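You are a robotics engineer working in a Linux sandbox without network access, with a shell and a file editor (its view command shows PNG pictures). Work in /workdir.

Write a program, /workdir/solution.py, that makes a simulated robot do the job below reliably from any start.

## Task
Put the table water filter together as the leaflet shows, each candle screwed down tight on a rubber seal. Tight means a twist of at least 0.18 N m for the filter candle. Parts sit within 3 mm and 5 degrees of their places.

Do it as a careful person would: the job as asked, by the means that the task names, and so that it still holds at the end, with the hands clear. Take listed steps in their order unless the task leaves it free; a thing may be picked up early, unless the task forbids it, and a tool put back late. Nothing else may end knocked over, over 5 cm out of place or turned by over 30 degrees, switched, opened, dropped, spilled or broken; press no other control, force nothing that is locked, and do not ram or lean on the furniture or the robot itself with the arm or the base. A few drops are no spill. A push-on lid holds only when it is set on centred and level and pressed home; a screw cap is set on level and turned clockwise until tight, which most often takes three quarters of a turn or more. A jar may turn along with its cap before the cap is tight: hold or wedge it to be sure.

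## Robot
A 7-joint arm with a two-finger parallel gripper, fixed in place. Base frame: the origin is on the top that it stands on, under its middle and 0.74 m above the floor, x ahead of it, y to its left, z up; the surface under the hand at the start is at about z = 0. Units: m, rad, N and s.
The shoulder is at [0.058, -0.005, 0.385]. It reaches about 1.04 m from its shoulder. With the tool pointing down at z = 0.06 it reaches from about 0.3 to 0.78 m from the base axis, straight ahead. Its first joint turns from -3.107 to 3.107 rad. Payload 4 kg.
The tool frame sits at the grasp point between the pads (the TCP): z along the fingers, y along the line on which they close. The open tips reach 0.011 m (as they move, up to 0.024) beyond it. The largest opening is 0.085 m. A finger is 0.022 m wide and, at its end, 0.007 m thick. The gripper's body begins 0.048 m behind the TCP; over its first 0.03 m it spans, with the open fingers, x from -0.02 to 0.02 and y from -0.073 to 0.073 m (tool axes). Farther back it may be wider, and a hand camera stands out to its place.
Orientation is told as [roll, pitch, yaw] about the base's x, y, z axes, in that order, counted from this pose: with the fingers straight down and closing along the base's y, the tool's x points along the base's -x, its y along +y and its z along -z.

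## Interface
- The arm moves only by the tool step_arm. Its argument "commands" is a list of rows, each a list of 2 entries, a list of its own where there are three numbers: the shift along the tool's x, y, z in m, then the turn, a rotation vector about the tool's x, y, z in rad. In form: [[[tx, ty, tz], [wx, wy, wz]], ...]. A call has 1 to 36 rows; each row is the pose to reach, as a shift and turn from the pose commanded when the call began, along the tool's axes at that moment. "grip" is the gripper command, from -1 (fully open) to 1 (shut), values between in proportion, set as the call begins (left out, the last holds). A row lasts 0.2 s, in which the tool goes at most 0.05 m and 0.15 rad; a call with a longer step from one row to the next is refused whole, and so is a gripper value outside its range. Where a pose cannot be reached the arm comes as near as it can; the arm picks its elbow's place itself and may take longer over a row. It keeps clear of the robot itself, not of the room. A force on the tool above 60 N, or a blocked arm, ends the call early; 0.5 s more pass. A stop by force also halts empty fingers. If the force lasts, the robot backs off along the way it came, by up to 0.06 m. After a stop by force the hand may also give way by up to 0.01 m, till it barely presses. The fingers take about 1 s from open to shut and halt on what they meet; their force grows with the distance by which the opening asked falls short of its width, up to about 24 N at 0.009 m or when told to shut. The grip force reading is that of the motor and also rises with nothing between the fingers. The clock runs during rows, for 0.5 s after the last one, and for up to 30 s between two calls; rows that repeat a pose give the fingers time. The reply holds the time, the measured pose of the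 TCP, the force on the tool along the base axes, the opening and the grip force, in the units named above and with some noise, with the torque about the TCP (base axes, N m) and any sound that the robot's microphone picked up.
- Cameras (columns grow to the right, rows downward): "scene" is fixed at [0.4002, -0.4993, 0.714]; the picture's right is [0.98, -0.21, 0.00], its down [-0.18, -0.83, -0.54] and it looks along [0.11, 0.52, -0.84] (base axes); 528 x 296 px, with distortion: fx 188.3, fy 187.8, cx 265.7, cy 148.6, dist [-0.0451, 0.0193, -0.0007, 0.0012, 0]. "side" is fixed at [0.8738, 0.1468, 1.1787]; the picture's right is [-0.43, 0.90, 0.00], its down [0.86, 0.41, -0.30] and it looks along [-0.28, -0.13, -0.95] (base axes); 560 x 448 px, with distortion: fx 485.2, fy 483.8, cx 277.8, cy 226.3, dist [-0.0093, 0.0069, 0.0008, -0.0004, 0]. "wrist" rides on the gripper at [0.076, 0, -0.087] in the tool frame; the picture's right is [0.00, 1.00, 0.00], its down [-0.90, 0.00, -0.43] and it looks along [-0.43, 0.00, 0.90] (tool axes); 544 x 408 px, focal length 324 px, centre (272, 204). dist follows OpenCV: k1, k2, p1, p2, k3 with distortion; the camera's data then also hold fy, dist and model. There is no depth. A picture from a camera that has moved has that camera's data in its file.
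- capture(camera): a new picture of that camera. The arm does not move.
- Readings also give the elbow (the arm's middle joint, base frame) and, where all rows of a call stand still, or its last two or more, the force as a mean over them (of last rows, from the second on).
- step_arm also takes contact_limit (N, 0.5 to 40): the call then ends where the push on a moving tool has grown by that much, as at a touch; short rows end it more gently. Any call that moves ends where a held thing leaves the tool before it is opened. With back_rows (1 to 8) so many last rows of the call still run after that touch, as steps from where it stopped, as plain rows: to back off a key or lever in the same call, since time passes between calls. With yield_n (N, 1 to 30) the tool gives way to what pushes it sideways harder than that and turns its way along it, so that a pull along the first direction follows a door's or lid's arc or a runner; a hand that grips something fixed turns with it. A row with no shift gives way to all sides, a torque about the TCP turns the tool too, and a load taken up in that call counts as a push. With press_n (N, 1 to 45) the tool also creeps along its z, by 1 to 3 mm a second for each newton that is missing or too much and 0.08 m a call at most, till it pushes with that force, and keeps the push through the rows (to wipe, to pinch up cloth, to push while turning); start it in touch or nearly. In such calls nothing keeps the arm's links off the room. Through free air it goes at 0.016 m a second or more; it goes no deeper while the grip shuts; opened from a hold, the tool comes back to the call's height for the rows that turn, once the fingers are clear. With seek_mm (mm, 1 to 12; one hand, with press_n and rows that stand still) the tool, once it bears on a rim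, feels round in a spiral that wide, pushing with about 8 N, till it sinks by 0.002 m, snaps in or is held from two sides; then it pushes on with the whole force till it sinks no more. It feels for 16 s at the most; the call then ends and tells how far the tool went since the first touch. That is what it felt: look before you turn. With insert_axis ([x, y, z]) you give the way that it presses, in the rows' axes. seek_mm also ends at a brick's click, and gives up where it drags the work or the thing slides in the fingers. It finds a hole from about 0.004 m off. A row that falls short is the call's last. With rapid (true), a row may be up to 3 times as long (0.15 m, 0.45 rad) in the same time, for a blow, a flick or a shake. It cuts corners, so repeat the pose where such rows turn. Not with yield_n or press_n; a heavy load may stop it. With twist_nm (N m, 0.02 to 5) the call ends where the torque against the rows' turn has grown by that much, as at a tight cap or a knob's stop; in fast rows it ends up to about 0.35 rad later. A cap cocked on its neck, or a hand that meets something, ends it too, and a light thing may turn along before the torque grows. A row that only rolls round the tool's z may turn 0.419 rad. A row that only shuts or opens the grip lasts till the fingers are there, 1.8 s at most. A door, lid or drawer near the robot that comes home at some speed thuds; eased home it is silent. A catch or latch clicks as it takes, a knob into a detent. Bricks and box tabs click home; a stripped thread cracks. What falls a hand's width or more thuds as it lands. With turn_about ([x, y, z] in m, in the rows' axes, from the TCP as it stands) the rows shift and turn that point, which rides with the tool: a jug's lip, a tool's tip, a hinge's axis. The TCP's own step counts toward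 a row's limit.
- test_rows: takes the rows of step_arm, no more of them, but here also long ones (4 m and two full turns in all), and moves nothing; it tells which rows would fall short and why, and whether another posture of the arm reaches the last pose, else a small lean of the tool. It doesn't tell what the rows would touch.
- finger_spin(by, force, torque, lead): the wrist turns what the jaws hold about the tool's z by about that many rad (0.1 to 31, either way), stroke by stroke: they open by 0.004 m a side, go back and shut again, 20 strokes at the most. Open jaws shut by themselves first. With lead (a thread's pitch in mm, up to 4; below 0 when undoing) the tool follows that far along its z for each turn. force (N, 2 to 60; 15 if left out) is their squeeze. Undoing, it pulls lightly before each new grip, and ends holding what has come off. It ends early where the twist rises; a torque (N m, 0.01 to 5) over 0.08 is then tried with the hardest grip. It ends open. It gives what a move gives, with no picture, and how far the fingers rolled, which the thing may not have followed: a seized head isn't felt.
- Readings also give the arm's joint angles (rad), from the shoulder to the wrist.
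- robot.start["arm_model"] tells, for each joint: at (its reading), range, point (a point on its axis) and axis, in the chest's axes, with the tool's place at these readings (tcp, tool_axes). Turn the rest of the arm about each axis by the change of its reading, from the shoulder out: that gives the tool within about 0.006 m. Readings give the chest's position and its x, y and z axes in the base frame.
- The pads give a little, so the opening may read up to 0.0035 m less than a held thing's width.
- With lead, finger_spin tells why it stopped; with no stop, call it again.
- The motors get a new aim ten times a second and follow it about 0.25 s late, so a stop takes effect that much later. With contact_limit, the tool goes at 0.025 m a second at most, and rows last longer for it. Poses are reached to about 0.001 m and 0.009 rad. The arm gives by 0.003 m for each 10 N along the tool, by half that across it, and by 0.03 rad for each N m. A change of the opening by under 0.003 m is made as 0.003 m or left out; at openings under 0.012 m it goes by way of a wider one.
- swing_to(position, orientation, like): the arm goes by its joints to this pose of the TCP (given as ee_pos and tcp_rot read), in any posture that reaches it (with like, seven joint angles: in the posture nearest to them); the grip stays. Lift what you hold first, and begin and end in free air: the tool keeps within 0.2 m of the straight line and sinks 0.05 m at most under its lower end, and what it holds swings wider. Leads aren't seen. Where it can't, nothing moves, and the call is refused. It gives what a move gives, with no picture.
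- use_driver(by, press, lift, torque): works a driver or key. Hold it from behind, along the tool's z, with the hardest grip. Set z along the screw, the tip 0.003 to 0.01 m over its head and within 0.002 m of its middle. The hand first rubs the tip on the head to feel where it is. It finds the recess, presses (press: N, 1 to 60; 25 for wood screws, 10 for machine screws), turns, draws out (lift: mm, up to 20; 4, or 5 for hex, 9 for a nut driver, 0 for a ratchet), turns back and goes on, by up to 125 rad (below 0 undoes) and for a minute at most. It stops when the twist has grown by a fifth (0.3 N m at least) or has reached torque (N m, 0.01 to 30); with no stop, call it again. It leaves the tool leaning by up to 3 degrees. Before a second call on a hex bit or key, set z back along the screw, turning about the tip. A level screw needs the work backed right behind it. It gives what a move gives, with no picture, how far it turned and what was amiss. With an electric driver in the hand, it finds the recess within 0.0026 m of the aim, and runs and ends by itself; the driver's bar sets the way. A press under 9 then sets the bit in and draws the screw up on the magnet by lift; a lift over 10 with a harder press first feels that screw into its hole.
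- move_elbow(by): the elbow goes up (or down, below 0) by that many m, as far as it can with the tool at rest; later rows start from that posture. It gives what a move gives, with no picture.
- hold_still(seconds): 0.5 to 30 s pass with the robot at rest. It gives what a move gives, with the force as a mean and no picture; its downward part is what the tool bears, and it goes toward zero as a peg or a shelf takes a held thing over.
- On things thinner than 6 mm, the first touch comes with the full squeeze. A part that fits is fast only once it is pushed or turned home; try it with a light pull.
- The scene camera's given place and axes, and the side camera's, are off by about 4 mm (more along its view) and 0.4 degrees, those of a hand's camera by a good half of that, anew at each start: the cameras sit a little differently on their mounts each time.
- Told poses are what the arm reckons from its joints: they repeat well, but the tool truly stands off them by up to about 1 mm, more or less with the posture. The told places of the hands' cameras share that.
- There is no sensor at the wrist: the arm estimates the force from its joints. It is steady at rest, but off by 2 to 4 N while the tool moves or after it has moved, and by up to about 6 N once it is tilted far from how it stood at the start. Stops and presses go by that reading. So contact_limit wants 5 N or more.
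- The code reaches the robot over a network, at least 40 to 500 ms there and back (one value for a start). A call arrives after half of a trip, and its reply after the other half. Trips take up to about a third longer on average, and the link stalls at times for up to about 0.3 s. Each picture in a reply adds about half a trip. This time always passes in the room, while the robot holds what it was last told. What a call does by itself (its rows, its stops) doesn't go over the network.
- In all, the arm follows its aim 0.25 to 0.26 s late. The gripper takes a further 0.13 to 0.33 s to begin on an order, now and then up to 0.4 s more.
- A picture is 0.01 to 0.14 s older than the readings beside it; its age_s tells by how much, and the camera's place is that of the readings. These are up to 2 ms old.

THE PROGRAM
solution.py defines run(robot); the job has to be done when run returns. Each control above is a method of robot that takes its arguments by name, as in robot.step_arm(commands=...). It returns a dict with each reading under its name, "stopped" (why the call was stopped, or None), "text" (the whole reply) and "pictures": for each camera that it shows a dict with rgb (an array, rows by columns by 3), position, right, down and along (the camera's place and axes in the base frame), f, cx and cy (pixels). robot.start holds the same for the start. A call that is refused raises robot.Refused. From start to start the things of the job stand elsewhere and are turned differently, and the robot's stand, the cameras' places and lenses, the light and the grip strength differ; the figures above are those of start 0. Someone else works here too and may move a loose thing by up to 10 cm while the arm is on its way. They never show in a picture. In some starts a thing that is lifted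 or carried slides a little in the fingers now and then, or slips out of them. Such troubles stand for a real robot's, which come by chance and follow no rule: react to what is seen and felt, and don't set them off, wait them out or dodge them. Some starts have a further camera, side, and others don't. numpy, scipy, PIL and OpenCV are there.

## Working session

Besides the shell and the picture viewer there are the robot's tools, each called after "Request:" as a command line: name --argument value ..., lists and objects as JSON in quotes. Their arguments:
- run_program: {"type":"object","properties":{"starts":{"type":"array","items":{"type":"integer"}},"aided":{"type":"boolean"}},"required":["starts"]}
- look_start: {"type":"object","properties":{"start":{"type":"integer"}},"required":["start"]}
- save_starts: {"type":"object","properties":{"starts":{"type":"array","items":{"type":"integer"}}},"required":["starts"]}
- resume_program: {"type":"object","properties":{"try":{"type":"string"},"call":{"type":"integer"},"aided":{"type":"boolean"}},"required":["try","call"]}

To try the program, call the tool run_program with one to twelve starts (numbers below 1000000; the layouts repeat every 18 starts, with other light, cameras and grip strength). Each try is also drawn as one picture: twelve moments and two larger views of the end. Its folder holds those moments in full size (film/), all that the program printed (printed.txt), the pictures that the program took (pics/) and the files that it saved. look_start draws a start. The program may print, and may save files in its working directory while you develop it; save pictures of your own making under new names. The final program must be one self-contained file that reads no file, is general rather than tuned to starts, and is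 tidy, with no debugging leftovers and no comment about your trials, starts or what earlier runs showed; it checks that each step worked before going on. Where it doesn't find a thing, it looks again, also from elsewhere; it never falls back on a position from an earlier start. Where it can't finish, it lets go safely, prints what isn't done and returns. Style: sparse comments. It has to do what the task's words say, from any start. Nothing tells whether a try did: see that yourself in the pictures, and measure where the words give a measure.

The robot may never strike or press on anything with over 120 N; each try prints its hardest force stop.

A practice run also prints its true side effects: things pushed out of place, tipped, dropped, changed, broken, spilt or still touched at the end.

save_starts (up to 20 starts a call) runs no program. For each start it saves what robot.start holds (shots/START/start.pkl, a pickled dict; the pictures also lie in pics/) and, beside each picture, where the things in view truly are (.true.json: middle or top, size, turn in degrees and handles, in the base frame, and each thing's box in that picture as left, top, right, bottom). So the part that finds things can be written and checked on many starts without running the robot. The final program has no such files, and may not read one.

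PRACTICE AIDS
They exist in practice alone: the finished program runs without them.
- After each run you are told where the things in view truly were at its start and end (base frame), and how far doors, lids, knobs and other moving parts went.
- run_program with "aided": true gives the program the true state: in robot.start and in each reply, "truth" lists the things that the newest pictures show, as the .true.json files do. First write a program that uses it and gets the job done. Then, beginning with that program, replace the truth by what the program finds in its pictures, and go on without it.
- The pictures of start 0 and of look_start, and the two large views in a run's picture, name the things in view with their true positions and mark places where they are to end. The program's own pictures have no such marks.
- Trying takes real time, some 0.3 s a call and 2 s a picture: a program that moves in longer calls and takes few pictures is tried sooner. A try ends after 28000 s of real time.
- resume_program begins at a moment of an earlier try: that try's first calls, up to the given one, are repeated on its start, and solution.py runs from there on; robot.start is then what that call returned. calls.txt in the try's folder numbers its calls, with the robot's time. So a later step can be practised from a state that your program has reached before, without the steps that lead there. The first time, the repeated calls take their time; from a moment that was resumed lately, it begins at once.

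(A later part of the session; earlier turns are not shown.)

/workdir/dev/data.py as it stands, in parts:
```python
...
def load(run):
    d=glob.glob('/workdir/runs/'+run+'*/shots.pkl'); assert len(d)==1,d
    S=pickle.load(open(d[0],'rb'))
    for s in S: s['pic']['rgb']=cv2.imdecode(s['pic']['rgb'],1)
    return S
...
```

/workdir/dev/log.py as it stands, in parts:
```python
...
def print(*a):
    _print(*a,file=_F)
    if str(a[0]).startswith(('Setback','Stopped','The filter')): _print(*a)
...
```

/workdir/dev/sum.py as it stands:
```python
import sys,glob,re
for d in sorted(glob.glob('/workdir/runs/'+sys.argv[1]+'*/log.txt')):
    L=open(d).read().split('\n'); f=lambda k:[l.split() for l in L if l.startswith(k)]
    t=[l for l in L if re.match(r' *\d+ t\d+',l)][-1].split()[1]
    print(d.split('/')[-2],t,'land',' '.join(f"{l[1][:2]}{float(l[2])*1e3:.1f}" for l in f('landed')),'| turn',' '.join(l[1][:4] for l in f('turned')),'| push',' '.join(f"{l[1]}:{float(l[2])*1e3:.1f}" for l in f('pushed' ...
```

Request:
run_program --starts '[19,21,22,23,24,25,27,28]' --aided true

```text
start 19: the program ran to its end; ended at 929 s after 440 calls; force stops 0; side effects: none; picture: runs/018_start19/film.png
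truly, at the start (base frame, m): rubber seal middle [0.898, -0.021, 0.004], turned -24.0 degrees; rubber seal middle [0.58, -0.267, 0.004], turned -107.0 degrees; rubber seal middle [0.655, -0.28, 0.004], turned 120.0 degrees; filter drum middle [0.737, -0.044, 0.061], turned -85.0 degrees; silt strainer middle [0.317, -0.036, 0.011], turned 1.0 degrees; filter lid middle [0.947, -0.265, 0.017], turned 14.0 degrees; filter candle middle [0.308, -0.189, 0.023], turned 170.0 degrees; filter candle middle [0.464, 0.066, 0.023], turned 163.0 degrees; filter candle middle [0.169, -0.22, 0.023], turned -60.0 degrees; filter crock middle [0.53, -0.112, 0.06], turned 0.0 degrees
truly, at the end (base frame, m): rubber seal middle [0.491, -0.113, 0.104], turned -39.0 degrees; rubber seal middle [0.531, -0.045, 0.104], turned -63.0 degrees; rubber seal middle [0.57, -0.114, 0.104], turned 136.0 degrees; filter drum middle [0.53, -0.091, 0.161], turned -70.0 degrees; silt strainer middle [0.53, -0.091, 0.215], turned 0.0 degrees; filter lid middle [0.53, -0.091, 0.235], turned 59.0 degrees; filter candle middle [0.57, -0.114, 0.152], turned 143.0 degrees; filter candle middle [0.49, -0.113, 0.152], turned 21.0 degrees; filter candle middle [0.53, -0.045, 0.152], turned 21.0 degrees; filter crock middle [0.53, -0.112, 0.06], turned 0.0 degrees
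The filter is put together.

start 21: the program ran to its end; ended at 792 s after 401 calls; force stops 0; side effects: none; picture: runs/018_start21/film.png
truly, at the start (base frame, m): rubber seal middle [0.408, 0.27, 0.004], turned 31.0 degrees; rubber seal middle [0.317, -0.102, 0.004], turned -10.0 degrees; rubber seal middle [0.535, 0.19, 0.004], turned -75.0 degrees; filter drum middle [0.3, 0.095, 0.061], turned 138.0 degrees; silt strainer middle [0.53, -0.293, 0.011], turned -140.0 degrees; filter lid middle [0.15, 0.246, 0.017], turned -32.0 degrees; filter candle middle [0.631, -0.149, 0.023], turned 147.0 degrees; filter candle middle [0.695, -0.387, 0.023], turned -57.0 degrees; filter candle middle [0.708, -0.237, 0.023], turned -29.0 degrees; filter crock middle [0.482, -0.041, 0.06], turned 135.0 degrees; filter leaflet middle [0.289, -0.367, 0.133], turned 135.0 degrees
truly, at the end (base frame, m): rubber seal middle [0.456, -0.012, 0.104], turned -17.0 degrees; rubber seal middle [0.512, -0.069, 0.104], turned 64.0 degrees; rubber seal middle [0.435, -0.089, 0.104], turned -76.0 degrees; filter drum middle [0.467, -0.057, 0.161], turned 154.0 degrees; silt strainer middle [0.468, -0.058, 0.215], turned -45.0 degrees; filter lid middle [0.468, -0.058, 0.235], turned -88.0 degrees; filter candle middle [0.434, -0.089, 0.152], turned 128.0 degrees; filter candle middle [0.511, -0.069, 0.152], turned -41.0 degrees; filter candle middle [0.455, -0.012, 0.155], turned 114.0 degrees; filter crock middle [0.482, -0.041, 0.06], turned 135.0 degrees
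Setback: the seal did not find its seat
Setback: the seal did not find its seat
Setback: the lid lies oddly in the hand
Setback: the lid lies oddly in the hand
The filter is put together.

start 22: the program ran to its end; ended at 826 s after 398 calls; force stops 0; side effects: none; picture: runs/018_start22/film.png
truly, at the start (base frame, m): rubber seal middle [0.348, -0.136, 0.004], turned -57.0 degrees; rubber seal middle [0.58, 0.239, 0.004], turned 35.0 degrees; rubber seal middle [0.348, 0.153, 0.004], turned 99.0 degrees; filter drum middle [0.303, 0.006, 0.061], turned 50.0 degrees; silt strainer middle [0.782, -0.337, 0.011], turned -30.0 degrees; filter lid middle [0.279, 0.335, 0.017], turned -113.0 degrees; filter candle middle [0.471, 0.1, 0.023], turned 40.0 degrees; filter candle middle [0.808, -0.098, 0.023], turned -136.0 degrees; filter candle middle [0.661, 0.103, 0.023], turned -170.0 degrees; filter crock middle [0.553, -0.041, 0.06], turned 135.0 degrees; filter leaflet middle [0.423, -0.439, 0.133], turned 139.0 degrees
truly, at the end (base frame, m): rubber seal middle [0.526, -0.011, 0.104], turned -29.0 degrees; rubber seal middle [0.506, -0.089, 0.104], turned 34.0 degrees; rubber seal middle [0.583, -0.068, 0.104], turned 70.0 degrees; filter drum middle [0.537, -0.056, 0.161], turned 95.0 degrees; silt strainer middle [0.537, -0.056, 0.215], turned -45.0 degrees; filter lid middle [0.537, -0.057, 0.235], turned -173.0 degrees; filter candle middle [0.582, -0.068, 0.152], turned -49.0 degrees; filter candle middle [0.526, -0.012, 0.152], turned 126.0 degrees; filter candle middle [0.505, -0.089, 0.152], turned 156.0 degrees; filter crock middle [0.553, -0.041, 0.06], turned 135.0 degrees
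Setback: the seal did not find its seat
Setback: the drum lies oddly in the hand
The filter is put together.

start 23: the program ran to its end; ended at 70 s after 41 calls; force stops 0; side effects: none; picture: runs/018_start23/film.png
truly, at the start (base frame, m): rubber seal middle [0.377, 0.129, 0.004], turned 161.0 degrees; rubber seal middle [0.465, 0.151, 0.004], turned -166.0 degrees; rubber seal middle [0.567, 0.242, 0.004], turned -144.0 degrees; filter drum middle [0.311, -0.037, 0.061], turned 149.0 degrees; silt strainer middle [0.667, -0.426, 0.011], turned 127.0 degrees; filter lid middle [0.237, 0.236, 0.017], turned 154.0 degrees; filter candle middle [0.711, -0.241, 0.023], turned -41.0 degrees; filter candle middle [0.811, -0.32, 0.023], turned 110.0 degrees; filter candle middle [0.77, -0.138, 0.023], turned -114.0 degrees
truly, at the end (base frame, m): rubber seal middle [0.377, 0.129, 0.004], turned 161.0 degrees; rubber seal middle [0.465, 0.151, 0.004], turned -166.0 degrees; rubber seal middle [0.567, 0.242, 0.004], turned -144.0 degrees; filter drum middle [0.311, -0.037, 0.061], turned 149.0 degrees; silt strainer middle [0.667, -0.426, 0.011], turned 127.0 degrees; filter lid middle [0.237, 0.236, 0.017], turned 154.0 degrees; filter candle middle [0.711, -0.241, 0.023], turned -41.0 degrees; filter candle middle [0.811, -0.32, 0.023], turned 110.0 degrees; filter candle middle [0.77, -0.138, 0.023], turned -114.0 degrees; filter crock middle [0.553, -0.112, 0.06], turned 135.0 degrees
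Setback: no clear way for the arm
Setback: no clear way for the arm
Setback: no clear way for the arm
Setback: no clear way for the arm
Setback: no clear way for the arm
Setback: no clear way for the arm
Setback: no clear way for the arm
Setback: no clear way for the arm
Setback: no clear way for the arm
Setback: no clear way for the arm
Stopped: too many setbacks. Not fitted: seal (3), candle (3), drum (1), strainer (1), lid (1).

start 24: the program ran to its end; ended at 1450 s after 616 calls; force stops 0; side effects: none; picture: runs/018_start24/film.png
truly, at the start (base frame, m): rubber seal middle [0.416, 0.281, 0.004], turned -77.0 degrees; rubber seal middle [0.586, 0.161, 0.004], turned 132.0 degrees; rubber seal middle [0.385, -0.135, 0.004], turned 61.0 degrees; filter drum middle [0.277, 0.022, 0.061], turned 120.0 degrees; silt strainer middle [0.708, -0.279, 0.011], turned -179.0 degrees; filter lid middle [0.303, 0.41, 0.017], turned 169.0 degrees; filter candle middle [0.769, 0.108, 0.023], turned 106.0 degrees; filter candle middle [0.432, -0.209, 0.023], turned -52.0 degrees; filter candle middle [0.911, -0.161, 0.023], turned -137.0 degrees; filter leaflet middle [0.445, -0.462, 0.133], turned 138.0 degrees
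truly, at the end (base frame, m): rubber seal middle [0.506, -0.089, 0.104], turned -98.0 degrees; rubber seal middle [0.527, -0.012, 0.104], turned 123.0 degrees; rubber seal middle [0.583, -0.068, 0.104], turned 137.0 degrees; filter drum middle [0.538, -0.056, 0.161], turned 163.0 degrees; silt strainer middle [0.539, -0.056, 0.215], turned 136.0 degrees; filter lid middle [0.539, -0.057, 0.235], turned 109.0 degrees; filter candle middle [0.526, -0.012, 0.152], turned 144.0 degrees; filter candle middle [0.582, -0.068, 0.152], turned -52.0 degrees; filter candle middle [0.505, -0.089, 0.152], turned 104.0 degrees; filter crock middle [0.553, -0.041, 0.06], turned 135.0 degrees
Setback: the seal did not find its seat
Setback: the seal did not find its seat
Setback: the seal did not find its seat
Setback: the seal did not find its seat
Setback: the candle is not in the hand
Setback: the candle could not be taken up
The filter is put together.

start 25: the program ran to its end; ended at 1471 s after 987 calls; force stops 0; side effects: none; picture: runs/018_start25/film.png
truly, at the start (base frame, m): rubber seal middle [0.611, 0.14, 0.004], turned -54.0 degrees; rubber seal middle [0.426, 0.254, 0.004], turned -16.0 degrees; rubber seal middle [0.551, 0.101, 0.004], turned -12.0 degrees; filter drum middle [0.303, 0.115, 0.061], turned 131.0 degrees; silt strainer middle [0.589, -0.295, 0.011], turned 124.0 degrees; filter lid middle [0.173, 0.32, 0.017], turned 125.0 degrees; filter candle middle [0.785, -0.077, 0.023], turned 41.0 degrees; filter candle middle [0.663, -0.124, 0.023], turned 20.0 degrees; filter candle middle [0.773, -0.228, 0.023], turned -20.0 degrees; filter crock middle [0.482, -0.041, 0.06], turned 135.0 degrees
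truly, at the end (base frame, m): rubber seal middle [0.459, -0.016, 0.104], turned -113.0 degrees; rubber seal middle [0.433, -0.091, 0.104], turned -35.0 degrees; rubber seal middle [0.512, -0.076, 0.104], turned -62.0 degrees; filter drum middle [0.303, 0.115, 0.061], turned 131.0 degrees; silt strainer middle [0.589, -0.295, 0.011], turned 124.0 degrees; filter lid middle [0.173, 0.32, 0.017], turned 125.0 degrees; filter candle middle [0.511, -0.076, 0.152], turned 0.0 degrees; filter candle middle [0.459, -0.016, 0.152], turned -32.0 degrees; filter candle middle [0.432, -0.091, 0.152], turned -18.0 degrees; filter crock middle [0.484, -0.047, 0.06], turned 131.0 degrees
Setback: the seal is not in the hand
Setback: the candle is not in the hand
Setback: the candle is not on its seat
Setback: the candle could not be taken up
Setback: the candle could not be taken up
Setback: the candle could not be taken up
Setback: the candle could not be taken up
Setback: the candle could not be taken up
Setback: the candle could not be taken up
Setback: the candle could not be taken up
Setback: the candle could not be taken up
Setback: the candle could not be taken up
Stopped: too many setbacks. Not fitted: candle (1), drum (1), strainer (1), lid (1).

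start 27: the program ran to its end; ended at 2074 s after 840 calls; force stops 0; side effects: none; picture: runs/018_start27/film.png
truly, at the start (base frame, m): rubber seal middle [0.348, 0.272, 0.004], turned -113.0 degrees; rubber seal middle [0.104, 0.233, 0.004], turned -119.0 degrees; rubber seal middle [0.181, 0.298, 0.004], turned -138.0 degrees; filter drum middle [0.239, 0.159, 0.061], turned 130.0 degrees; silt strainer middle [0.506, -0.261, 0.011], turned 167.0 degrees; filter lid middle [-0.022, 0.319, 0.017], turned -158.0 degrees; filter candle middle [0.586, -0.106, 0.023], turned -136.0 degrees; filter candle middle [0.647, 0.064, 0.023], turned -148.0 degrees; filter candle middle [0.726, -0.151, 0.023], turned 46.0 degrees; filter crock middle [0.411, 0.03, 0.06], turned 135.0 degrees; filter leaflet middle [0.237, -0.341, 0.133], turned 133.0 degrees
truly, at the end (base frame, m): rubber seal middle [0.355, -0.013, 0.104], turned -120.0 degrees; rubber seal middle [0.434, -0.002, 0.104], turned 159.0 degrees; rubber seal middle [0.385, 0.061, 0.104], turned -179.0 degrees; filter drum middle [0.39, 0.015, 0.161], turned 154.0 degrees; silt strainer middle [0.39, 0.015, 0.215], turned 128.0 degrees; filter lid middle [0.39, 0.015, 0.235], turned 180.0 degrees; filter candle middle [0.384, 0.061, 0.152], turned 172.0 degrees; filter candle middle [0.354, -0.013, 0.152], turned 131.0 degrees; filter candle middle [0.433, -0.002, 0.152], turned 15.0 degrees; filter crock middle [0.408, 0.029, 0.06], turned 128.0 degrees
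Setback: the candle could not be taken up
Setback: the candle could not be taken up
Setback: the candle could not be taken up
Setback: the candle could not be taken up
The filter is put together.

start 28: the program ran to its end; ended at 864 s after 405 calls; force stops 0; side effects: none; picture: runs/018_start28/film.png
truly, at the start (base frame, m): rubber seal middle [0.551, -0.035, 0.004], turned 11.0 degrees; rubber seal middle [0.496, 0.114, 0.004], turned -150.0 degrees; rubber seal middle [0.395, 0.02, 0.004], turned 121.0 degrees; filter drum middle [0.245, -0.111, 0.061], turned 155.0 degrees; silt strainer middle [0.543, -0.458, 0.011], turned 30.0 degrees; filter lid middle [0.204, 0.214, 0.017], turned -130.0 degrees; filter candle middle [0.818, -0.329, 0.023], turned -79.0 degrees; filter candle middle [0.694, -0.191, 0.023], turned -44.0 degrees; filter candle middle [0.657, -0.315, 0.023], turned 14.0 degrees; filter crock middle [0.482, -0.183, 0.06], turned 135.0 degrees
truly, at the end (base frame, m): rubber seal middle [0.456, -0.154, 0.104], turned 10.0 degrees; rubber seal middle [0.435, -0.23, 0.104], turned -165.0 degrees; rubber seal middle [0.512, -0.21, 0.104], turned 105.0 degrees; filter drum middle [0.467, -0.197, 0.161], turned -144.0 degrees; silt strainer middle [0.468, -0.198, 0.215], turned 135.0 degrees; filter lid middle [0.468, -0.197, 0.235], turned -146.0 degrees; filter candle middle [0.435, -0.23, 0.152], turned -70.0 degrees; filter candle middle [0.456, -0.153, 0.152], turned 43.0 degrees; filter candle middle [0.512, -0.21, 0.152], turned 7.0 degrees; filter crock middle [0.483, -0.183, 0.06], turned 135.0 degrees
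Setback: the drum lies oddly in the hand
The filter is put together.
```

```bash
cd /workdir; python3 dev/sum.py 018; python3 dev/slides.py 018 | cut -c1-150; n=$(grep -n "^turned" runs/018_start21/log.txt | tail -1 | cut -d: -f1); sed -n "$((n-24)),$((n+4))p" runs/018_start21/log.txt | cut -c1-190
```

```text
018_start19 t929/932 land se113.5 se114.9 se116.2 ca115.0 ca113.9 ca114.4 dr100.8 st204.0 li218.0 | turn 18.5 18.9 18.7 | push 25:0.0 25:-0.2 25:-0.2 | conf min 0.74 9 | picks 16 searches 0 swingsplit 2
018_start21 t792/784 land se116.7 se117.6 se116.3 se116.4 se114.1 ca114.4 ca114.4 ca114.7 dr101.0 st203.7 li218.0 | turn 18.9 10.1 18.9 | push 25:-0.2 25:-0.3 25:-0.2 | conf min 0.76 9 | picks 14 searches 1 swingsplit 0
018_start22 t826/851 land se114.2 se114.3 se117.6 se116.0 ca114.6 ca114.7 ca114.6 dr100.9 st203.4 li217.7 | turn 18.8 18.8 18.9 | push 25:-0.5 25:-0.5 25:-0.6 | conf min 0.74 9 | picks 14 searches 1 swingsplit 0
018_start23 t70/67 land  | turn  | push  | conf min 0 0 | picks 0 searches 0 swingsplit 0
018_start24 t1449/1290 land se117.3 se118.7 se117.3 se115.4 se112.5 se117.3 se115.1 ca114.7 ca114.9 ca114.4 dr101.2 st204.4 li218.1 | turn 18.7 18.9 18.8 | push 25:-0.4 25:-0.2 25:-0.1 | conf min 0.76 9 | picks 30 searches 17 swingsplit 0
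018_start25 t1471/1397 land se114.7 se113.3 se114.5 ca114.5 ca115.0 ca112.3 | turn 18.7 18.5 18.9 | push 25:-0.2 25:-0.5 25:0.1 | conf min 0.81 9 | picks 12 searches 93 swingsplit 0
018_start27 t2073/1760 land se115.8 se115.8 se113.0 ca114.3 ca114.8 ca114.5 dr100.8 st204.5 li217.7 | turn 18.9 21.9 18.9 | push 25:-0.5 25:-0.6 25:-0.6 | conf min 0.86 9 | picks 54 searches 41 swingsplit 4
018_start28 t863/876 land se115.6 se112.2 se115.2 ca114.5 ca114.6 ca114.7 dr100.9 st204.1 li217.9 | turn 18.5 18.9 18.9 | push 25:-0.8 25:-0.8 25:-0.7 | conf min 0.62 9 | picks 14 searches 1 swingsplit 4
19 28 lift 3 drum pick moved tool [0.5 1.8 2.4] world [-0.1 -1.8 -2.4] tilt 1 belief tilt 0 w 0.0029
19 86 lift 12 candle pick moved tool [-1.2 -0.6  1.5] world [-0.7  1.1 -1.5] tilt 0 belief tilt 0 w 0.046
21 89 lift 11 drum pick moved tool [ 1.3 -1.8  2.1] world [ 2.1  0.6 -2.1] tilt 1 belief tilt 0 w 0.0036
21 103 lift 13 lid pick moved tool [28.8 -0.7 48.1] world [  5.7   9.2 -55.1] tilt 46 belief tilt 0 w 0.0256
21 104 lift 13 lid land moved tool [-1.1 -0.6 -3.8] world [-0.   0.7  4. ] tilt 43 belief tilt 0 w 0.0256
24 168 lift 13 drum land moved tool [-1.1 -0.5  7.6] world [-2.4  0.4 -7.3] tilt 3 belief tilt 0 w 0.0025
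24 169 lift 13 drum land moved tool [-1.  -0.3 -5.5] world [-0.3  0.2  5.6] tilt 0 belief tilt 0 w 0.0025
25 42 lift 5 candle set_down moved tool [-0.2 -0.1  1.9] world [ 0.1 -1.2 -1.5] tilt 4 belief tilt 0 w 0.0456
25 66 lift 8 candle land moved tool [-0.4 -0.1  4.6] world [-0.5  0.1 -4.6] tilt 1 belief tilt 0 w 0.0432
25 72 lift 9 candle set_down moved tool [0.5 0.6 1.8] world [-0.6 -0.9 -1.6] tilt 89 belief tilt 90 w 0.0456
25 83 lift 11 candle pick moved tool [-0.  -0.5  5.1] world [ 0.3  0.4 -5.1] tilt 0 belief tilt 0 w 0.0432
25 85 lift 11 candle land moved tool [-0.4  0.1  2.9] world [-0.5 -0.  -2.9] tilt 2 belief tilt 0 w 0.0428
27 29 lift 3 seal land moved tool [ 1.3 -0.4  3.1] world [ 0.   0.4 -3.4] tilt 3 belief tilt 0 w 0.0296
27 207 lift 5 candle land moved tool [-1.3 -0.7  1.4] world [-1.2  0.9 -1.4] tilt 1 belief tilt 0 w 0.0445
27 220 lift 7 candle land moved tool [-1.4  0.1  1.8] world [-1.3 -0.5 -1.8] tilt 1 belief tilt 0 w 0.0456
27 245 lift 11 drum pick moved tool [-0.5 -0.6  2.4] world [-0.1  0.7 -2.4] tilt 1 belief tilt 0 w 0.0036
28 90 lift 12 drum pick moved tool [ 3.7 -1.4  4.2] world [ 2.1 -2.5 -4.8] tilt 1 belief tilt 0 w 0.0033
28 92 lift 12 drum land moved tool [-1.1  0.6 -2.6] world [-0.8 -0.4  2.7] tilt 0 belief tilt 0 w 0.0033
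28 104 lift 14 lid pick moved tool [3.7 0.4 6.5] world [ 1.   0.8 -7.4] tilt 4 belief tilt 0 w 0.0255
28 105 lift 14 lid land moved tool [-2.8 -0.3 -6.7] world [0.  0.3 7.3] tilt 0 belief tilt 0 w 0.0255
landed candle 0.11472127867289766 True
290 t569/559 step_arm<roll<screw_down n20 p[0.5122 -0.0691 0.1885] q[0.36 0.74 0.82 1.8 -0.67 0.91 -2.41] F[3.3 3.4 -2.3] Tz0.18 w0.0436 g28.6 
291 t571/562 step_arm<grip<screw_down n1 p[0.5123 -0.0691 0.1885] q[0.36 0.74 0.82 1.79 -0.67 0.91 -2.41] F[0.9 1.6 1.3] Tz0.18 w0.058 g0.1 
292 t572/562 step_arm<screw_down<screw_on n1 p[0.5108 -0.0697 0.1883] q[0.36 0.73 0.82 1.8 -0.66 0.91 -2.4] F[0.2 1.4 2.3] Tz0.29 w0.058 g0.0 
293 t576/565 step_arm<roll<screw_down n20 p[0.5112 -0.0701 0.1885] q[-0.16 0.62 0.0 1.78 -0.01 0.75 0.0] F[0.3 0.6 1.3] Tz0.25 w0.058 g0.0 
294 t581/568 step_arm<roll<screw_down n20 p[0.5108 -0.0706 0.1879] q[-0.65 0.78 -0.8 1.76 0.69 0.91 2.4] F[0.1 1.0 2.0] Tz0.08 w0.058 g0.0 
295 t583/571 step_arm<grip<screw_down n1 p[0.511 -0.0693 0.1887] q[-0.65 0.78 -0.8 1.76 0.69 0.91 2.39] F[1.1 3.1 2.0] Tz0.02 w0.0457 g29.6 
296 t590/586 step_arm<roll<screw_down n20 p[0.5122 -0.0696 0.1878] q[-0.14 0.62 0.01 1.78 -0.01 0.74 0.0] F[2.2 2.0 1.1] Tz0.25 w0.0457 g28.8 
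297 t595/594 step_arm<roll<screw_down n20 p[0.5107 -0.0692 0.1871] q[0.37 0.74 0.83 1.8 -0.68 0.91 -2.4] F[-0.8 3.5 1.2] Tz0.21 w0.0457 g28.9 
298 t596/595 step_arm<grip<screw_down n1 p[0.5113 -0.0707 0.1869] q[0.37 0.74 0.83 1.8 -0.68 0.91 -2.39] F[-0.7 1.1 0.6] Tz0.16 w0.058 g0.1 
299 t597/595 step_arm<screw_down<screw_on n1 p[0.5119 -0.0692 0.1869] q[0.37 0.74 0.83 1.8 -0.68 0.91 -2.39] F[-0.4 0.9 0.7] Tz0.17 w0.058 g0.1 
300 t602/597 step_arm<roll<screw_down n20 p[0.5122 -0.0693 0.1865] q[-0.14 0.62 0.02 1.77 -0.02 0.75 0.02] F[0.4 -0.5 0.6] Tz0.16 w0.058 g0.1 
301 t606/600 step_arm<roll<screw_down n20 p[0.5115 -0.0694 0.1866] q[-0.65 0.78 -0.79 1.76 0.68 0.9 2.4] F[0.6 -0.1 0.8] Tz0.21 w0.058 g0.2 
302 t608/602 step_arm<grip<screw_down n1 p[0.5116 -0.0694 0.1867] q[-0.65 0.78 -0.78 1.76 0.68 0.9 2.4] F[0.3 0.1 0.4] Tz0.23 w0.0454 g29.5 
303 t613/612 step_arm<roll<screw_down n20 p[0.5118 -0.0694 0.1859] q[-0.13 0.62 0.03 1.78 -0.02 0.74 0.01] F[-1.4 -0.8 0.8] Tz0.16 w0.0454 g29.3 
304 t618/622 step_arm<roll<screw_down n20 p[0.5113 -0.0691 0.1849] q[0.37 0.74 0.82 1.81 -0.68 0.9 -2.4] F[1.5 -0.1 0.5] Tz0.19 w0.0454 g29.9 
305 t619/623 step_arm<grip<screw_down n1 p[0.5112 -0.0691 0.1848] q[0.37 0.74 0.82 1.81 -0.68 0.9 -2.4] F[1.3 0.5 1.4] Tz0.24 w0.0583 g0.2 
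306 t620/624 step_arm<screw_down<screw_on n1 p[0.5122 -0.0697 0.1849] q[0.36 0.75 0.82 1.79 -0.68 0.92 -2.4] F[1.3 0.7 0.6] Tz0.25 w0.0583 g0.0 
307 t624/626 step_arm<roll<screw_down n20 p[0.512 -0.0697 0.185] q[-0.15 0.62 0.01 1.78 -0.01 0.74 0.0] F[0.4 0.4 0.1] Tz0.05 w0.0583 g0.0 
308 t629/628 step_arm<roll<screw_down n20 p[0.5121 -0.0695 0.1847] q[-0.65 0.78 -0.79 1.76 0.69 0.91 2.39] F[0.7 0.7 0.6] Tz0.19 w0.0583 g0.1 
309 t631/630 step_arm<grip<screw_down n1 p[0.512 -0.0696 0.1848] q[-0.65 0.78 -0.79 1.75 0.69 0.91 2.39] F[0.0 -0.1 2.0] Tz0.11 w0.0443 g29.9 
310 t637/643 step_arm<roll<screw_down n20 p[0.5112 -0.0695 0.1841] q[-0.17 0.63 -0.02 1.78 0.02 0.74 0.12] F[-2.6 -0.7 1.1] Tz0.28 w0.0443 g29.3 
311 t642/656 step_arm<roll<screw_down n34 p[0.5115 -0.0695 0.1839] q[0.04 0.63 0.29 1.79 -0.25 0.76 -0.76] F[-0.1 -0.9 0.3] Tz-0.16 w0.0439 g28.4 stopped in row 24: the torque grew by the am
312 t644/659 step_arm<tighten<screw_down n2 p[0.5115 -0.0695 0.1839] q[0.04 0.63 0.29 1.79 -0.25 0.76 -0.76] F[-1.0 -1.8 0.2] Tz0.72 w0.0439 g28.0 
turned 18.92154402858748
313 t645/661 step_arm<grip<let_go n1 p[0.5115 -0.0695 0.1838] q[0.04 0.63 0.3 1.79 -0.26 0.76 -0.78] F[1.1 -0.1 0.3] Tz0.1 w0.0659 g0.1 
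314 t647/662 step_arm<rise<let_go n6 p[0.5109 -0.0695 0.3226] q[0.09 0.43 0.36 1.6 -0.16 1.13 -0.86] F[0.9 0.3 -0.8] Tz0.06 w0.0659 g0.1 
315 picture 85 look<looks_at_seat<confirm
confirm candle 0.89 [-0.5  0.   0. ]
```

```bash
cd /workdir; n=$(grep -n "^turned" runs/018_start21/log.txt | sed -n 2p | cut -d: -f1); sed -n "$((n-14)),$((n+3))p" runs/018_start21/log.txt | cut -c1-190; echo; for s in 25 27; do python3 - <<E
import pickle,numpy as np
S=pickle.load(open('runs/018_start$s/shots.pkl','rb')); last=None
for i,s in enumerate(S):
    for t in s['truth'] or []:
        if t['name'].endswith('crock'):
            k=(t['centre'],t['yaw'])
            if last and (np.abs(np.subtract(k[0],last[0])).max()>.0015 or abs(k[1]-last[1])>1.5): print($s,i,s['n'],s['who'],last,k)
            last=k
E
done
```

```text
239 t467/448 step_arm<roll<screw_down n20 p[0.4549 -0.0128 0.1874] q[-0.59 0.69 -0.82 1.96 0.7 0.8 2.34] F[-0.5 -0.5 -0.4] Tz0.16 w0.058 g0.1 
240 t469/451 step_arm<grip<screw_down n1 p[0.4553 -0.0126 0.1879] q[-0.59 0.69 -0.82 1.96 0.7 0.8 2.34] F[-0.5 -0.6 -0.7] Tz0.14 w0.0461 g29.0 
241 t474/460 step_arm<roll<screw_down n20 p[0.4554 -0.0125 0.187] q[-0.03 0.52 0.0 1.99 0.0 0.63 0.01] F[0.3 -0.8 0.8] Tz0.23 w0.0461 g29.2 
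242 t478/468 step_arm<roll<screw_down n20 p[0.4551 -0.0125 0.186] q[0.55 0.64 0.84 2.01 -0.68 0.79 -2.33] F[-2.7 1.7 1.4] Tz0.3 w0.0461 g29.5 
243 t480/469 step_arm<grip<screw_down n1 p[0.4554 -0.0127 0.1861] q[0.54 0.64 0.84 2.01 -0.68 0.79 -2.32] F[-0.6 0.4 1.5] Tz0.31 w0.058 g0.1 
244 t480/470 step_arm<screw_down<screw_on n1 p[0.4553 -0.0127 0.186] q[0.54 0.64 0.84 2.01 -0.68 0.79 -2.32] F[-0.6 0.4 1.6] Tz0.3 w0.058 g0.1 
245 t485/472 step_arm<roll<screw_down n20 p[0.4556 -0.0131 0.1862] q[-0.03 0.52 0.01 1.98 -0.0 0.64 0.01] F[-0.2 -0.8 -0.4] Tz0.12 w0.058 g0.0 
246 t490/474 step_arm<roll<screw_down n21 p[0.4553 -0.0132 0.1861] q[-0.59 0.69 -0.82 1.96 0.71 0.8 2.34] F[1.7 0.8 -0.1] Tz0.01 w0.058 g0.1 
247 t492/476 step_arm<grip<screw_down n1 p[0.4555 -0.0127 0.1864] q[-0.59 0.69 -0.82 1.96 0.71 0.8 2.34] F[1.4 0.6 0.2] Tz0.02 w0.0446 g29.5 
248 t494/482 step_arm<roll<screw_down n20 p[0.4552 -0.0129 0.1861] q[-0.4 0.59 -0.52 1.97 0.45 0.69 1.46] F[0.2 -0.9 0.7] Tz0.25 w0.0446 g29.4 stopped in row 8: the torque grew by the amount
249 t496/484 step_arm<tighten<screw_down n2 p[0.4552 -0.0129 0.186] q[-0.4 0.59 -0.51 1.98 0.44 0.69 1.42] F[0.5 -0.2 0.4] Tz0.3 w0.0446 g29.4 
250 t496/486 step_arm<tighten<screw_down n2 p[0.4552 -0.0129 0.186] q[-0.39 0.59 -0.5 1.98 0.44 0.68 1.4] F[0.2 0.5 0.3] Tz0.31 w0.0446 g29.6 
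251 t497/487 step_arm<tighten<screw_down n2 p[0.4552 -0.0129 0.186] q[-0.38 0.58 -0.49 1.98 0.43 0.68 1.37] F[-0.2 -0.6 1.1] Tz0.28 w0.0446 g30.1 
252 t498/489 step_arm<tighten<screw_down n2 p[0.4552 -0.0129 0.186] q[-0.38 0.58 -0.48 1.98 0.42 0.68 1.35] F[0.6 -0.6 1.2] Tz0.28 w0.0446 g29.1 
turned 10.129361601412977
253 t500/491 step_arm<grip<let_go n1 p[0.4552 -0.0129 0.186] q[-0.38 0.58 -0.48 1.98 0.42 0.68 1.35] F[0.6 -0.7 1.2] Tz0.29 w0.0655 g0.1 
254 t502/492 step_arm<rise<let_go n6 p[0.4553 -0.0123 0.3265] q[-0.5 0.35 -0.61 1.77 0.23 1.08 1.52] F[0.4 -0.8 0.0] Tz0.12 w0.0655 g0.1 
255 picture 72 look<looks_at_seat<confirm

25 50 179 look<looks_at_seat<confirm ([0.482, -0.041, 0.06], 135.0) ([0.482, -0.042, 0.06], 132.0)
25 67 269 look<looks_at_seat<confirm ([0.482, -0.042, 0.06], 132.0) ([0.482, -0.043, 0.06], 130.0)
25 86 348 look<looks_at_seat<confirm ([0.482, -0.043, 0.06], 130.0) ([0.484, -0.047, 0.06], 131.0)
27 222 691 look<looks_at_seat<confirm ([0.411, 0.029, 0.06], 135.0) ([0.408, 0.029, 0.06], 128.0)
```

```bash
cd /workdir; sh() { n=$(grep -n "^turned" runs/018_start$1/log.txt | sed -n $2p | cut -d: -f1); sed -n "$((n-$3)),$((n+1))p" runs/018_start$1/log.txt | sed -E 's/step_arm<//; s/q\[[^]]* ([^ ]*)\]/q7 \1/; s/<screw_down//; s/t[0-9]+\/[0-9]+ //' | cut -c1-125; echo; }; sh 27 2 32; sh 25 1 5; sh 25 2 5;  sh 25 3 30
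```

```text
657 roll n20 p[0.3812 0.0631 0.187] q7 -0.0 F[-7.9 5.2 5.4] Tz-0.11 w0.0435 g21.0 
658 roll n20 p[0.3862 0.0632 0.1857] q7 -2.3 F[-0.7 9.2 3.8] Tz-0.18 w0.0435 g20.8 
659 grip n1 p[0.3861 0.0632 0.1856] q7 -2.29 F[0.5 1.1 2.6] Tz-0.19 w0.058 g0.0 
660 screw_down<screw_on n1 p[0.3838 0.0552 0.1854] q7 -2.28 F[1.3 0.4 1.9] Tz-0.11 w0.058 g0.2 
661 roll n20 p[0.3841 0.0557 0.1859] q7 0.0 F[0.9 3.8 2.0] Tz-0.08 w0.0583 g1.3 
662 roll n20 p[0.3839 0.0556 0.1858] q7 2.25 F[0.2 3.0 2.7] Tz-0.11 w0.0583 g1.4 
663 grip n1 p[0.3837 0.0619 0.1879] q7 2.26 F[-2.8 12.1 7.8] Tz-0.16 w0.0452 g22.8 
664 roll n19 p[0.3805 0.0609 0.1866] q7 0.14 F[-6.2 15.4 10.1] Tz-0.04 w0.0448 g21.8 
665 roll n34 p[0.381 0.0627 0.186] q7 -0.98 F[1.9 3.0 1.0] Tz0.05 w0.0448 g21.9 stopped in row 31: the torque grew by the amo
666 tighten n2 p[0.3811 0.0627 0.186] q7 -1.0 F[2.2 2.5 0.5] Tz-0.01 w0.0448 g21.5 
667 tighten n2 p[0.3812 0.0627 0.186] q7 -1.03 F[-0.6 3.5 0.2] Tz-0.03 w0.0448 g21.3 
668 tighten n2 p[0.3813 0.0627 0.1859] q7 -1.06 F[-0.5 3.2 -0.1] Tz-0.01 w0.0448 g21.5 
669 tighten n2 p[0.3814 0.0627 0.1859] q7 -1.09 F[-1.8 4.3 1.5] Tz-0.04 w0.0448 g21.6 
670 roll n34 p[0.3835 0.0607 0.1886] q7 -2.13 F[-2.0 -1.3 12.8] Tz-0.17 w0.0452 g22.8 stopped in row 30: the torque grew by t
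671 tighten n2 p[0.3835 0.0607 0.1886] q7 -2.16 F[-2.0 -1.6 14.0] Tz-0.17 w0.0452 g22.1 
672 tighten n2 p[0.3835 0.0607 0.1885] q7 -2.18 F[-1.9 -1.9 12.7] Tz-0.07 w0.0452 g22.3 
673 tighten n2 p[0.3835 0.0608 0.1884] q7 -2.21 F[-3.4 -1.4 13.6] Tz-0.02 w0.0452 g22.9 
674 tighten n2 p[0.3835 0.0608 0.1883] q7 -2.24 F[-2.3 -1.9 13.0] Tz-0.12 w0.0452 g22.6 
675 roll n8 p[0.3835 0.0611 0.1881] q7 -2.54 F[-0.6 -0.2 9.5] Tz-0.29 w0.0452 g22.8 
676 grip n1 p[0.3833 0.0608 0.1876] q7 -2.54 F[0.9 0.6 2.7] Tz-0.24 w0.0583 g0.1 
677 screw_down<screw_on n1 p[0.3837 0.0598 0.1849] q7 -2.53 F[0.4 -0.1 2.9] Tz-0.14 w0.0583 g0.1 
678 roll n20 p[0.3839 0.0594 0.1847] q7 -0.23 F[-0.6 0.7 2.8] Tz-0.09 w0.0583 g0.1 
679 roll n20 p[0.3842 0.0596 0.185] q7 2.0 F[-1.2 0.7 0.5] Tz-0.21 w0.0583 g0.1 
680 grip n1 p[0.3844 0.0607 0.1853] q7 2.0 F[0.1 3.2 3.4] Tz-0.23 w0.0452 g22.1 
681 roll n34 p[0.3841 0.0607 0.185] q7 1.4 F[1.4 1.5 3.8] Tz-0.08 w0.0452 g22.3 stopped in row 18: the torque grew by the amo
682 tighten n2 p[0.3841 0.0607 0.1849] q7 1.38 F[0.4 0.7 4.1] Tz-0.07 w0.0452 g22.5 
683 tighten n2 p[0.3841 0.0607 0.1849] q7 1.35 F[0.0 0.1 3.1] Tz-0.01 w0.0452 g22.5 
684 tighten n2 p[0.3841 0.0607 0.1849] q7 1.32 F[1.1 -0.6 4.0] Tz0.0 w0.0452 g22.9 
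685 tighten n2 p[0.3841 0.0607 0.1849] q7 1.3 F[0.0 0.1 2.9] Tz-0.02 w0.0452 g22.4 
686 roll n34 p[0.384 0.0607 0.1849] q7 1.16 F[-1.5 -0.2 1.9] Tz-0.27 w0.0452 g23.0 stopped in row 6: the torque grew by the a
687 tighten n2 p[0.384 0.0608 0.1849] q7 1.14 F[-0.9 -0.3 4.0] Tz0.29 w0.0452 g22.1 
688 tighten n2 p[0.384 0.0608 0.1848] q7 1.12 F[0.3 0.5 3.6] Tz0.42 w0.0452 g22.5 
turned 21.98364212067539
689 grip<let_go n1 p[0.3837 0.0607 0.1847] q7 1.11 F[-0.1 1.0 2.4] Tz-0.08 w0.0663 g0.1 

172 tighten n2 p[0.4345 -0.0884 0.1833] q7 -0.72 F[2.3 1.8 -0.6] Tz0.18 w0.0452 g41.1 
173 tighten n2 p[0.4336 -0.0888 0.1832] q7 -0.76 F[-5.0 -2.5 4.6] Tz-0.34 w0.0452 g41.1 
174 tighten n2 p[0.4333 -0.0888 0.1831] q7 -0.78 F[-4.7 -1.5 4.9] Tz0.12 w0.0452 g40.0 
175 tighten n2 p[0.4328 -0.0874 0.183] q7 -0.8 F[-4.4 -1.2 -0.6] Tz0.48 w0.0452 g40.6 
176 tighten n2 p[0.433 -0.0865 0.1832] q7 -0.82 F[-7.5 1.9 2.3] Tz0.29 w0.0452 g40.8 
turned 18.7893856621606
177 grip<let_go n1 p[0.4331 -0.0867 0.1832] q7 -0.82 F[-2.0 0.8 -0.1] Tz-0.03 w0.0664 g0.1 

262 tighten n2 p[0.4579 -0.0115 0.1899] q7 -0.37 F[-0.7 -1.0 -0.1] Tz-0.07 w0.0444 g40.0 
263 roll n34 p[0.4579 -0.0115 0.1898] q7 -0.73 F[0.4 -1.8 -0.9] Tz-0.51 w0.0444 g39.8 stopped in row 11: the torque grew by t
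264 tighten n2 p[0.4579 -0.0115 0.1898] q7 -0.74 F[-1.8 -2.0 1.4] Tz0.36 w0.0444 g39.9 
265 tighten n2 p[0.4581 -0.0116 0.1898] q7 -0.77 F[-3.0 -2.3 3.8] Tz0.21 w0.0444 g39.9 
266 tighten n2 p[0.4584 -0.012 0.1896] q7 -0.79 F[1.3 0.1 0.6] Tz0.55 w0.0444 g39.7 
turned 18.5237258418315
267 grip<let_go n1 p[0.4578 -0.0108 0.1898] q7 -0.81 F[-0.6 -1.1 -0.8] Tz-0.21 w0.0664 g0.0 

318 land<fit n21 p[0.5117 -0.0732 0.23] q7 -0.1 F[-0.5 -1.1 -2.1] Tz0.0 w0.0428 g37.4 
319 picture 85 look<check_hold<land
in hand candle 0.95 [ 0.7 -0.1  2.3] [-0.1 -0.6 -0. ]
320 land<fit n5 p[0.51 -0.0735 0.2122] q7 -0.1 F[-1.2 0.1 -0.9] Tz-0.24 w0.0428 g37.7 
321 land<fit n6 p[0.5122 -0.074 0.1956] q7 -0.1 F[0.4 0.1 1.0] Tz-0.16 w0.0432 g37.9 stopped in row 6: the force on the tool 
landed candle 0.11225126044665384 True
322 roll n20 p[0.5079 -0.0732 0.1946] q7 -2.43 F[-6.4 -1.2 2.0] Tz-0.07 w0.0432 g38.2 
323 grip n1 p[0.5078 -0.0732 0.1946] q7 -2.43 F[-0.6 -0.2 0.2] Tz-0.07 w0.0584 g0.1 
324 screw_down<screw_on n1 p[0.5136 -0.0735 0.1946] q7 -2.44 F[-0.2 0.2 -0.6] Tz-0.05 w0.0584 g0.0 
325 roll n20 p[0.5128 -0.0736 0.1948] q7 -0.01 F[-0.6 -0.7 -1.5] Tz-0.03 w0.0584 g0.1 
326 roll n20 p[0.5137 -0.0732 0.1951] q7 2.4 F[-0.9 -0.3 -0.6] Tz-0.07 w0.0584 g0.0 
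327 grip n1 p[0.5133 -0.0742 0.1951] q7 2.4 F[-0.8 -3.7 0.7] Tz0.01 w0.0456 g40.6 
328 roll n20 p[0.5091 -0.0732 0.1942] q7 0.0 F[-10.4 -2.2 5.5] Tz-0.03 w0.0456 g40.9 
329 roll n20 p[0.5159 -0.0741 0.1933] q7 -2.43 F[2.4 -1.2 -1.9] Tz-0.1 w0.0456 g41.0 
330 grip n1 p[0.5139 -0.0734 0.1932] q7 -2.44 F[-0.6 -0.4 -1.1] Tz-0.14 w0.0576 g0.2 
331 screw_down<screw_on n1 p[0.5103 -0.073 0.1927] q7 -2.42 F[-0.6 0.3 -0.3] Tz-0.12 w0.0576 g0.0 
332 roll n20 p[0.5101 -0.0723 0.193] q7 0.0 F[0.2 0.2 -0.5] Tz-0.14 w0.0576 g0.1 
333 roll n20 p[0.5101 -0.0726 0.193] q7 2.4 F[-0.8 -0.4 -2.2] Tz-0.09 w0.0576 g0.0 
334 grip n1 p[0.5098 -0.0728 0.1931] q7 2.4 F[-0.5 -0.4 -1.3] Tz-0.04 w0.0452 g39.7 
335 roll n20 p[0.5147 -0.0744 0.1924] q7 -0.01 F[8.1 -3.0 -0.4] Tz-0.02 w0.0452 g40.5 
336 roll n20 p[0.5093 -0.0721 0.1914] q7 -2.41 F[-3.6 0.7 3.2] Tz0.04 w0.0452 g40.4 
337 grip n1 p[0.5103 -0.0725 0.1912] q7 -2.41 F[-0.1 -0.7 0.0] Tz-0.07 w0.0584 g0.1 
338 screw_down<screw_on n1 p[0.51 -0.0736 0.1911] q7 -2.41 F[1.0 -1.0 0.2] Tz0.0 w0.0584 g0.1 
339 roll n20 p[0.5097 -0.0736 0.1914] q7 -0.0 F[-1.2 -2.1 -1.6] Tz-0.17 w0.0584 g0.1 
340 roll n20 p[0.5098 -0.0727 0.1912] q7 2.39 F[-1.2 -0.2 -0.5] Tz0.01 w0.0584 g0.1 
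341 grip n1 p[0.5102 -0.0719 0.1916] q7 2.38 F[-2.4 0.0 3.9] Tz-0.13 w0.0448 g40.4 
342 roll n20 p[0.5138 -0.0748 0.1908] q7 0.08 F[6.5 -0.9 -0.6] Tz-0.08 w0.0448 g40.7 
343 roll n34 p[0.513 -0.0772 0.1903] q7 -0.8 F[0.4 0.2 1.3] Tz-0.45 w0.0448 g40.7 stopped in row 24: the torque grew by the a
344 tighten n2 p[0.5129 -0.0772 0.1903] q7 -0.81 F[-0.7 -1.7 -0.8] Tz0.41 w0.0448 g40.0 
345 tighten n2 p[0.5129 -0.0773 0.1903] q7 -0.83 F[0.2 -1.9 -1.4] Tz0.41 w0.0448 g40.5 
turned 18.90208273016786
346 grip<let_go n1 p[0.5128 -0.0776 0.1901] q7 -0.85 F[-1.0 -0.3 -0.3] Tz-0.07 w0.066 g0.0 
```

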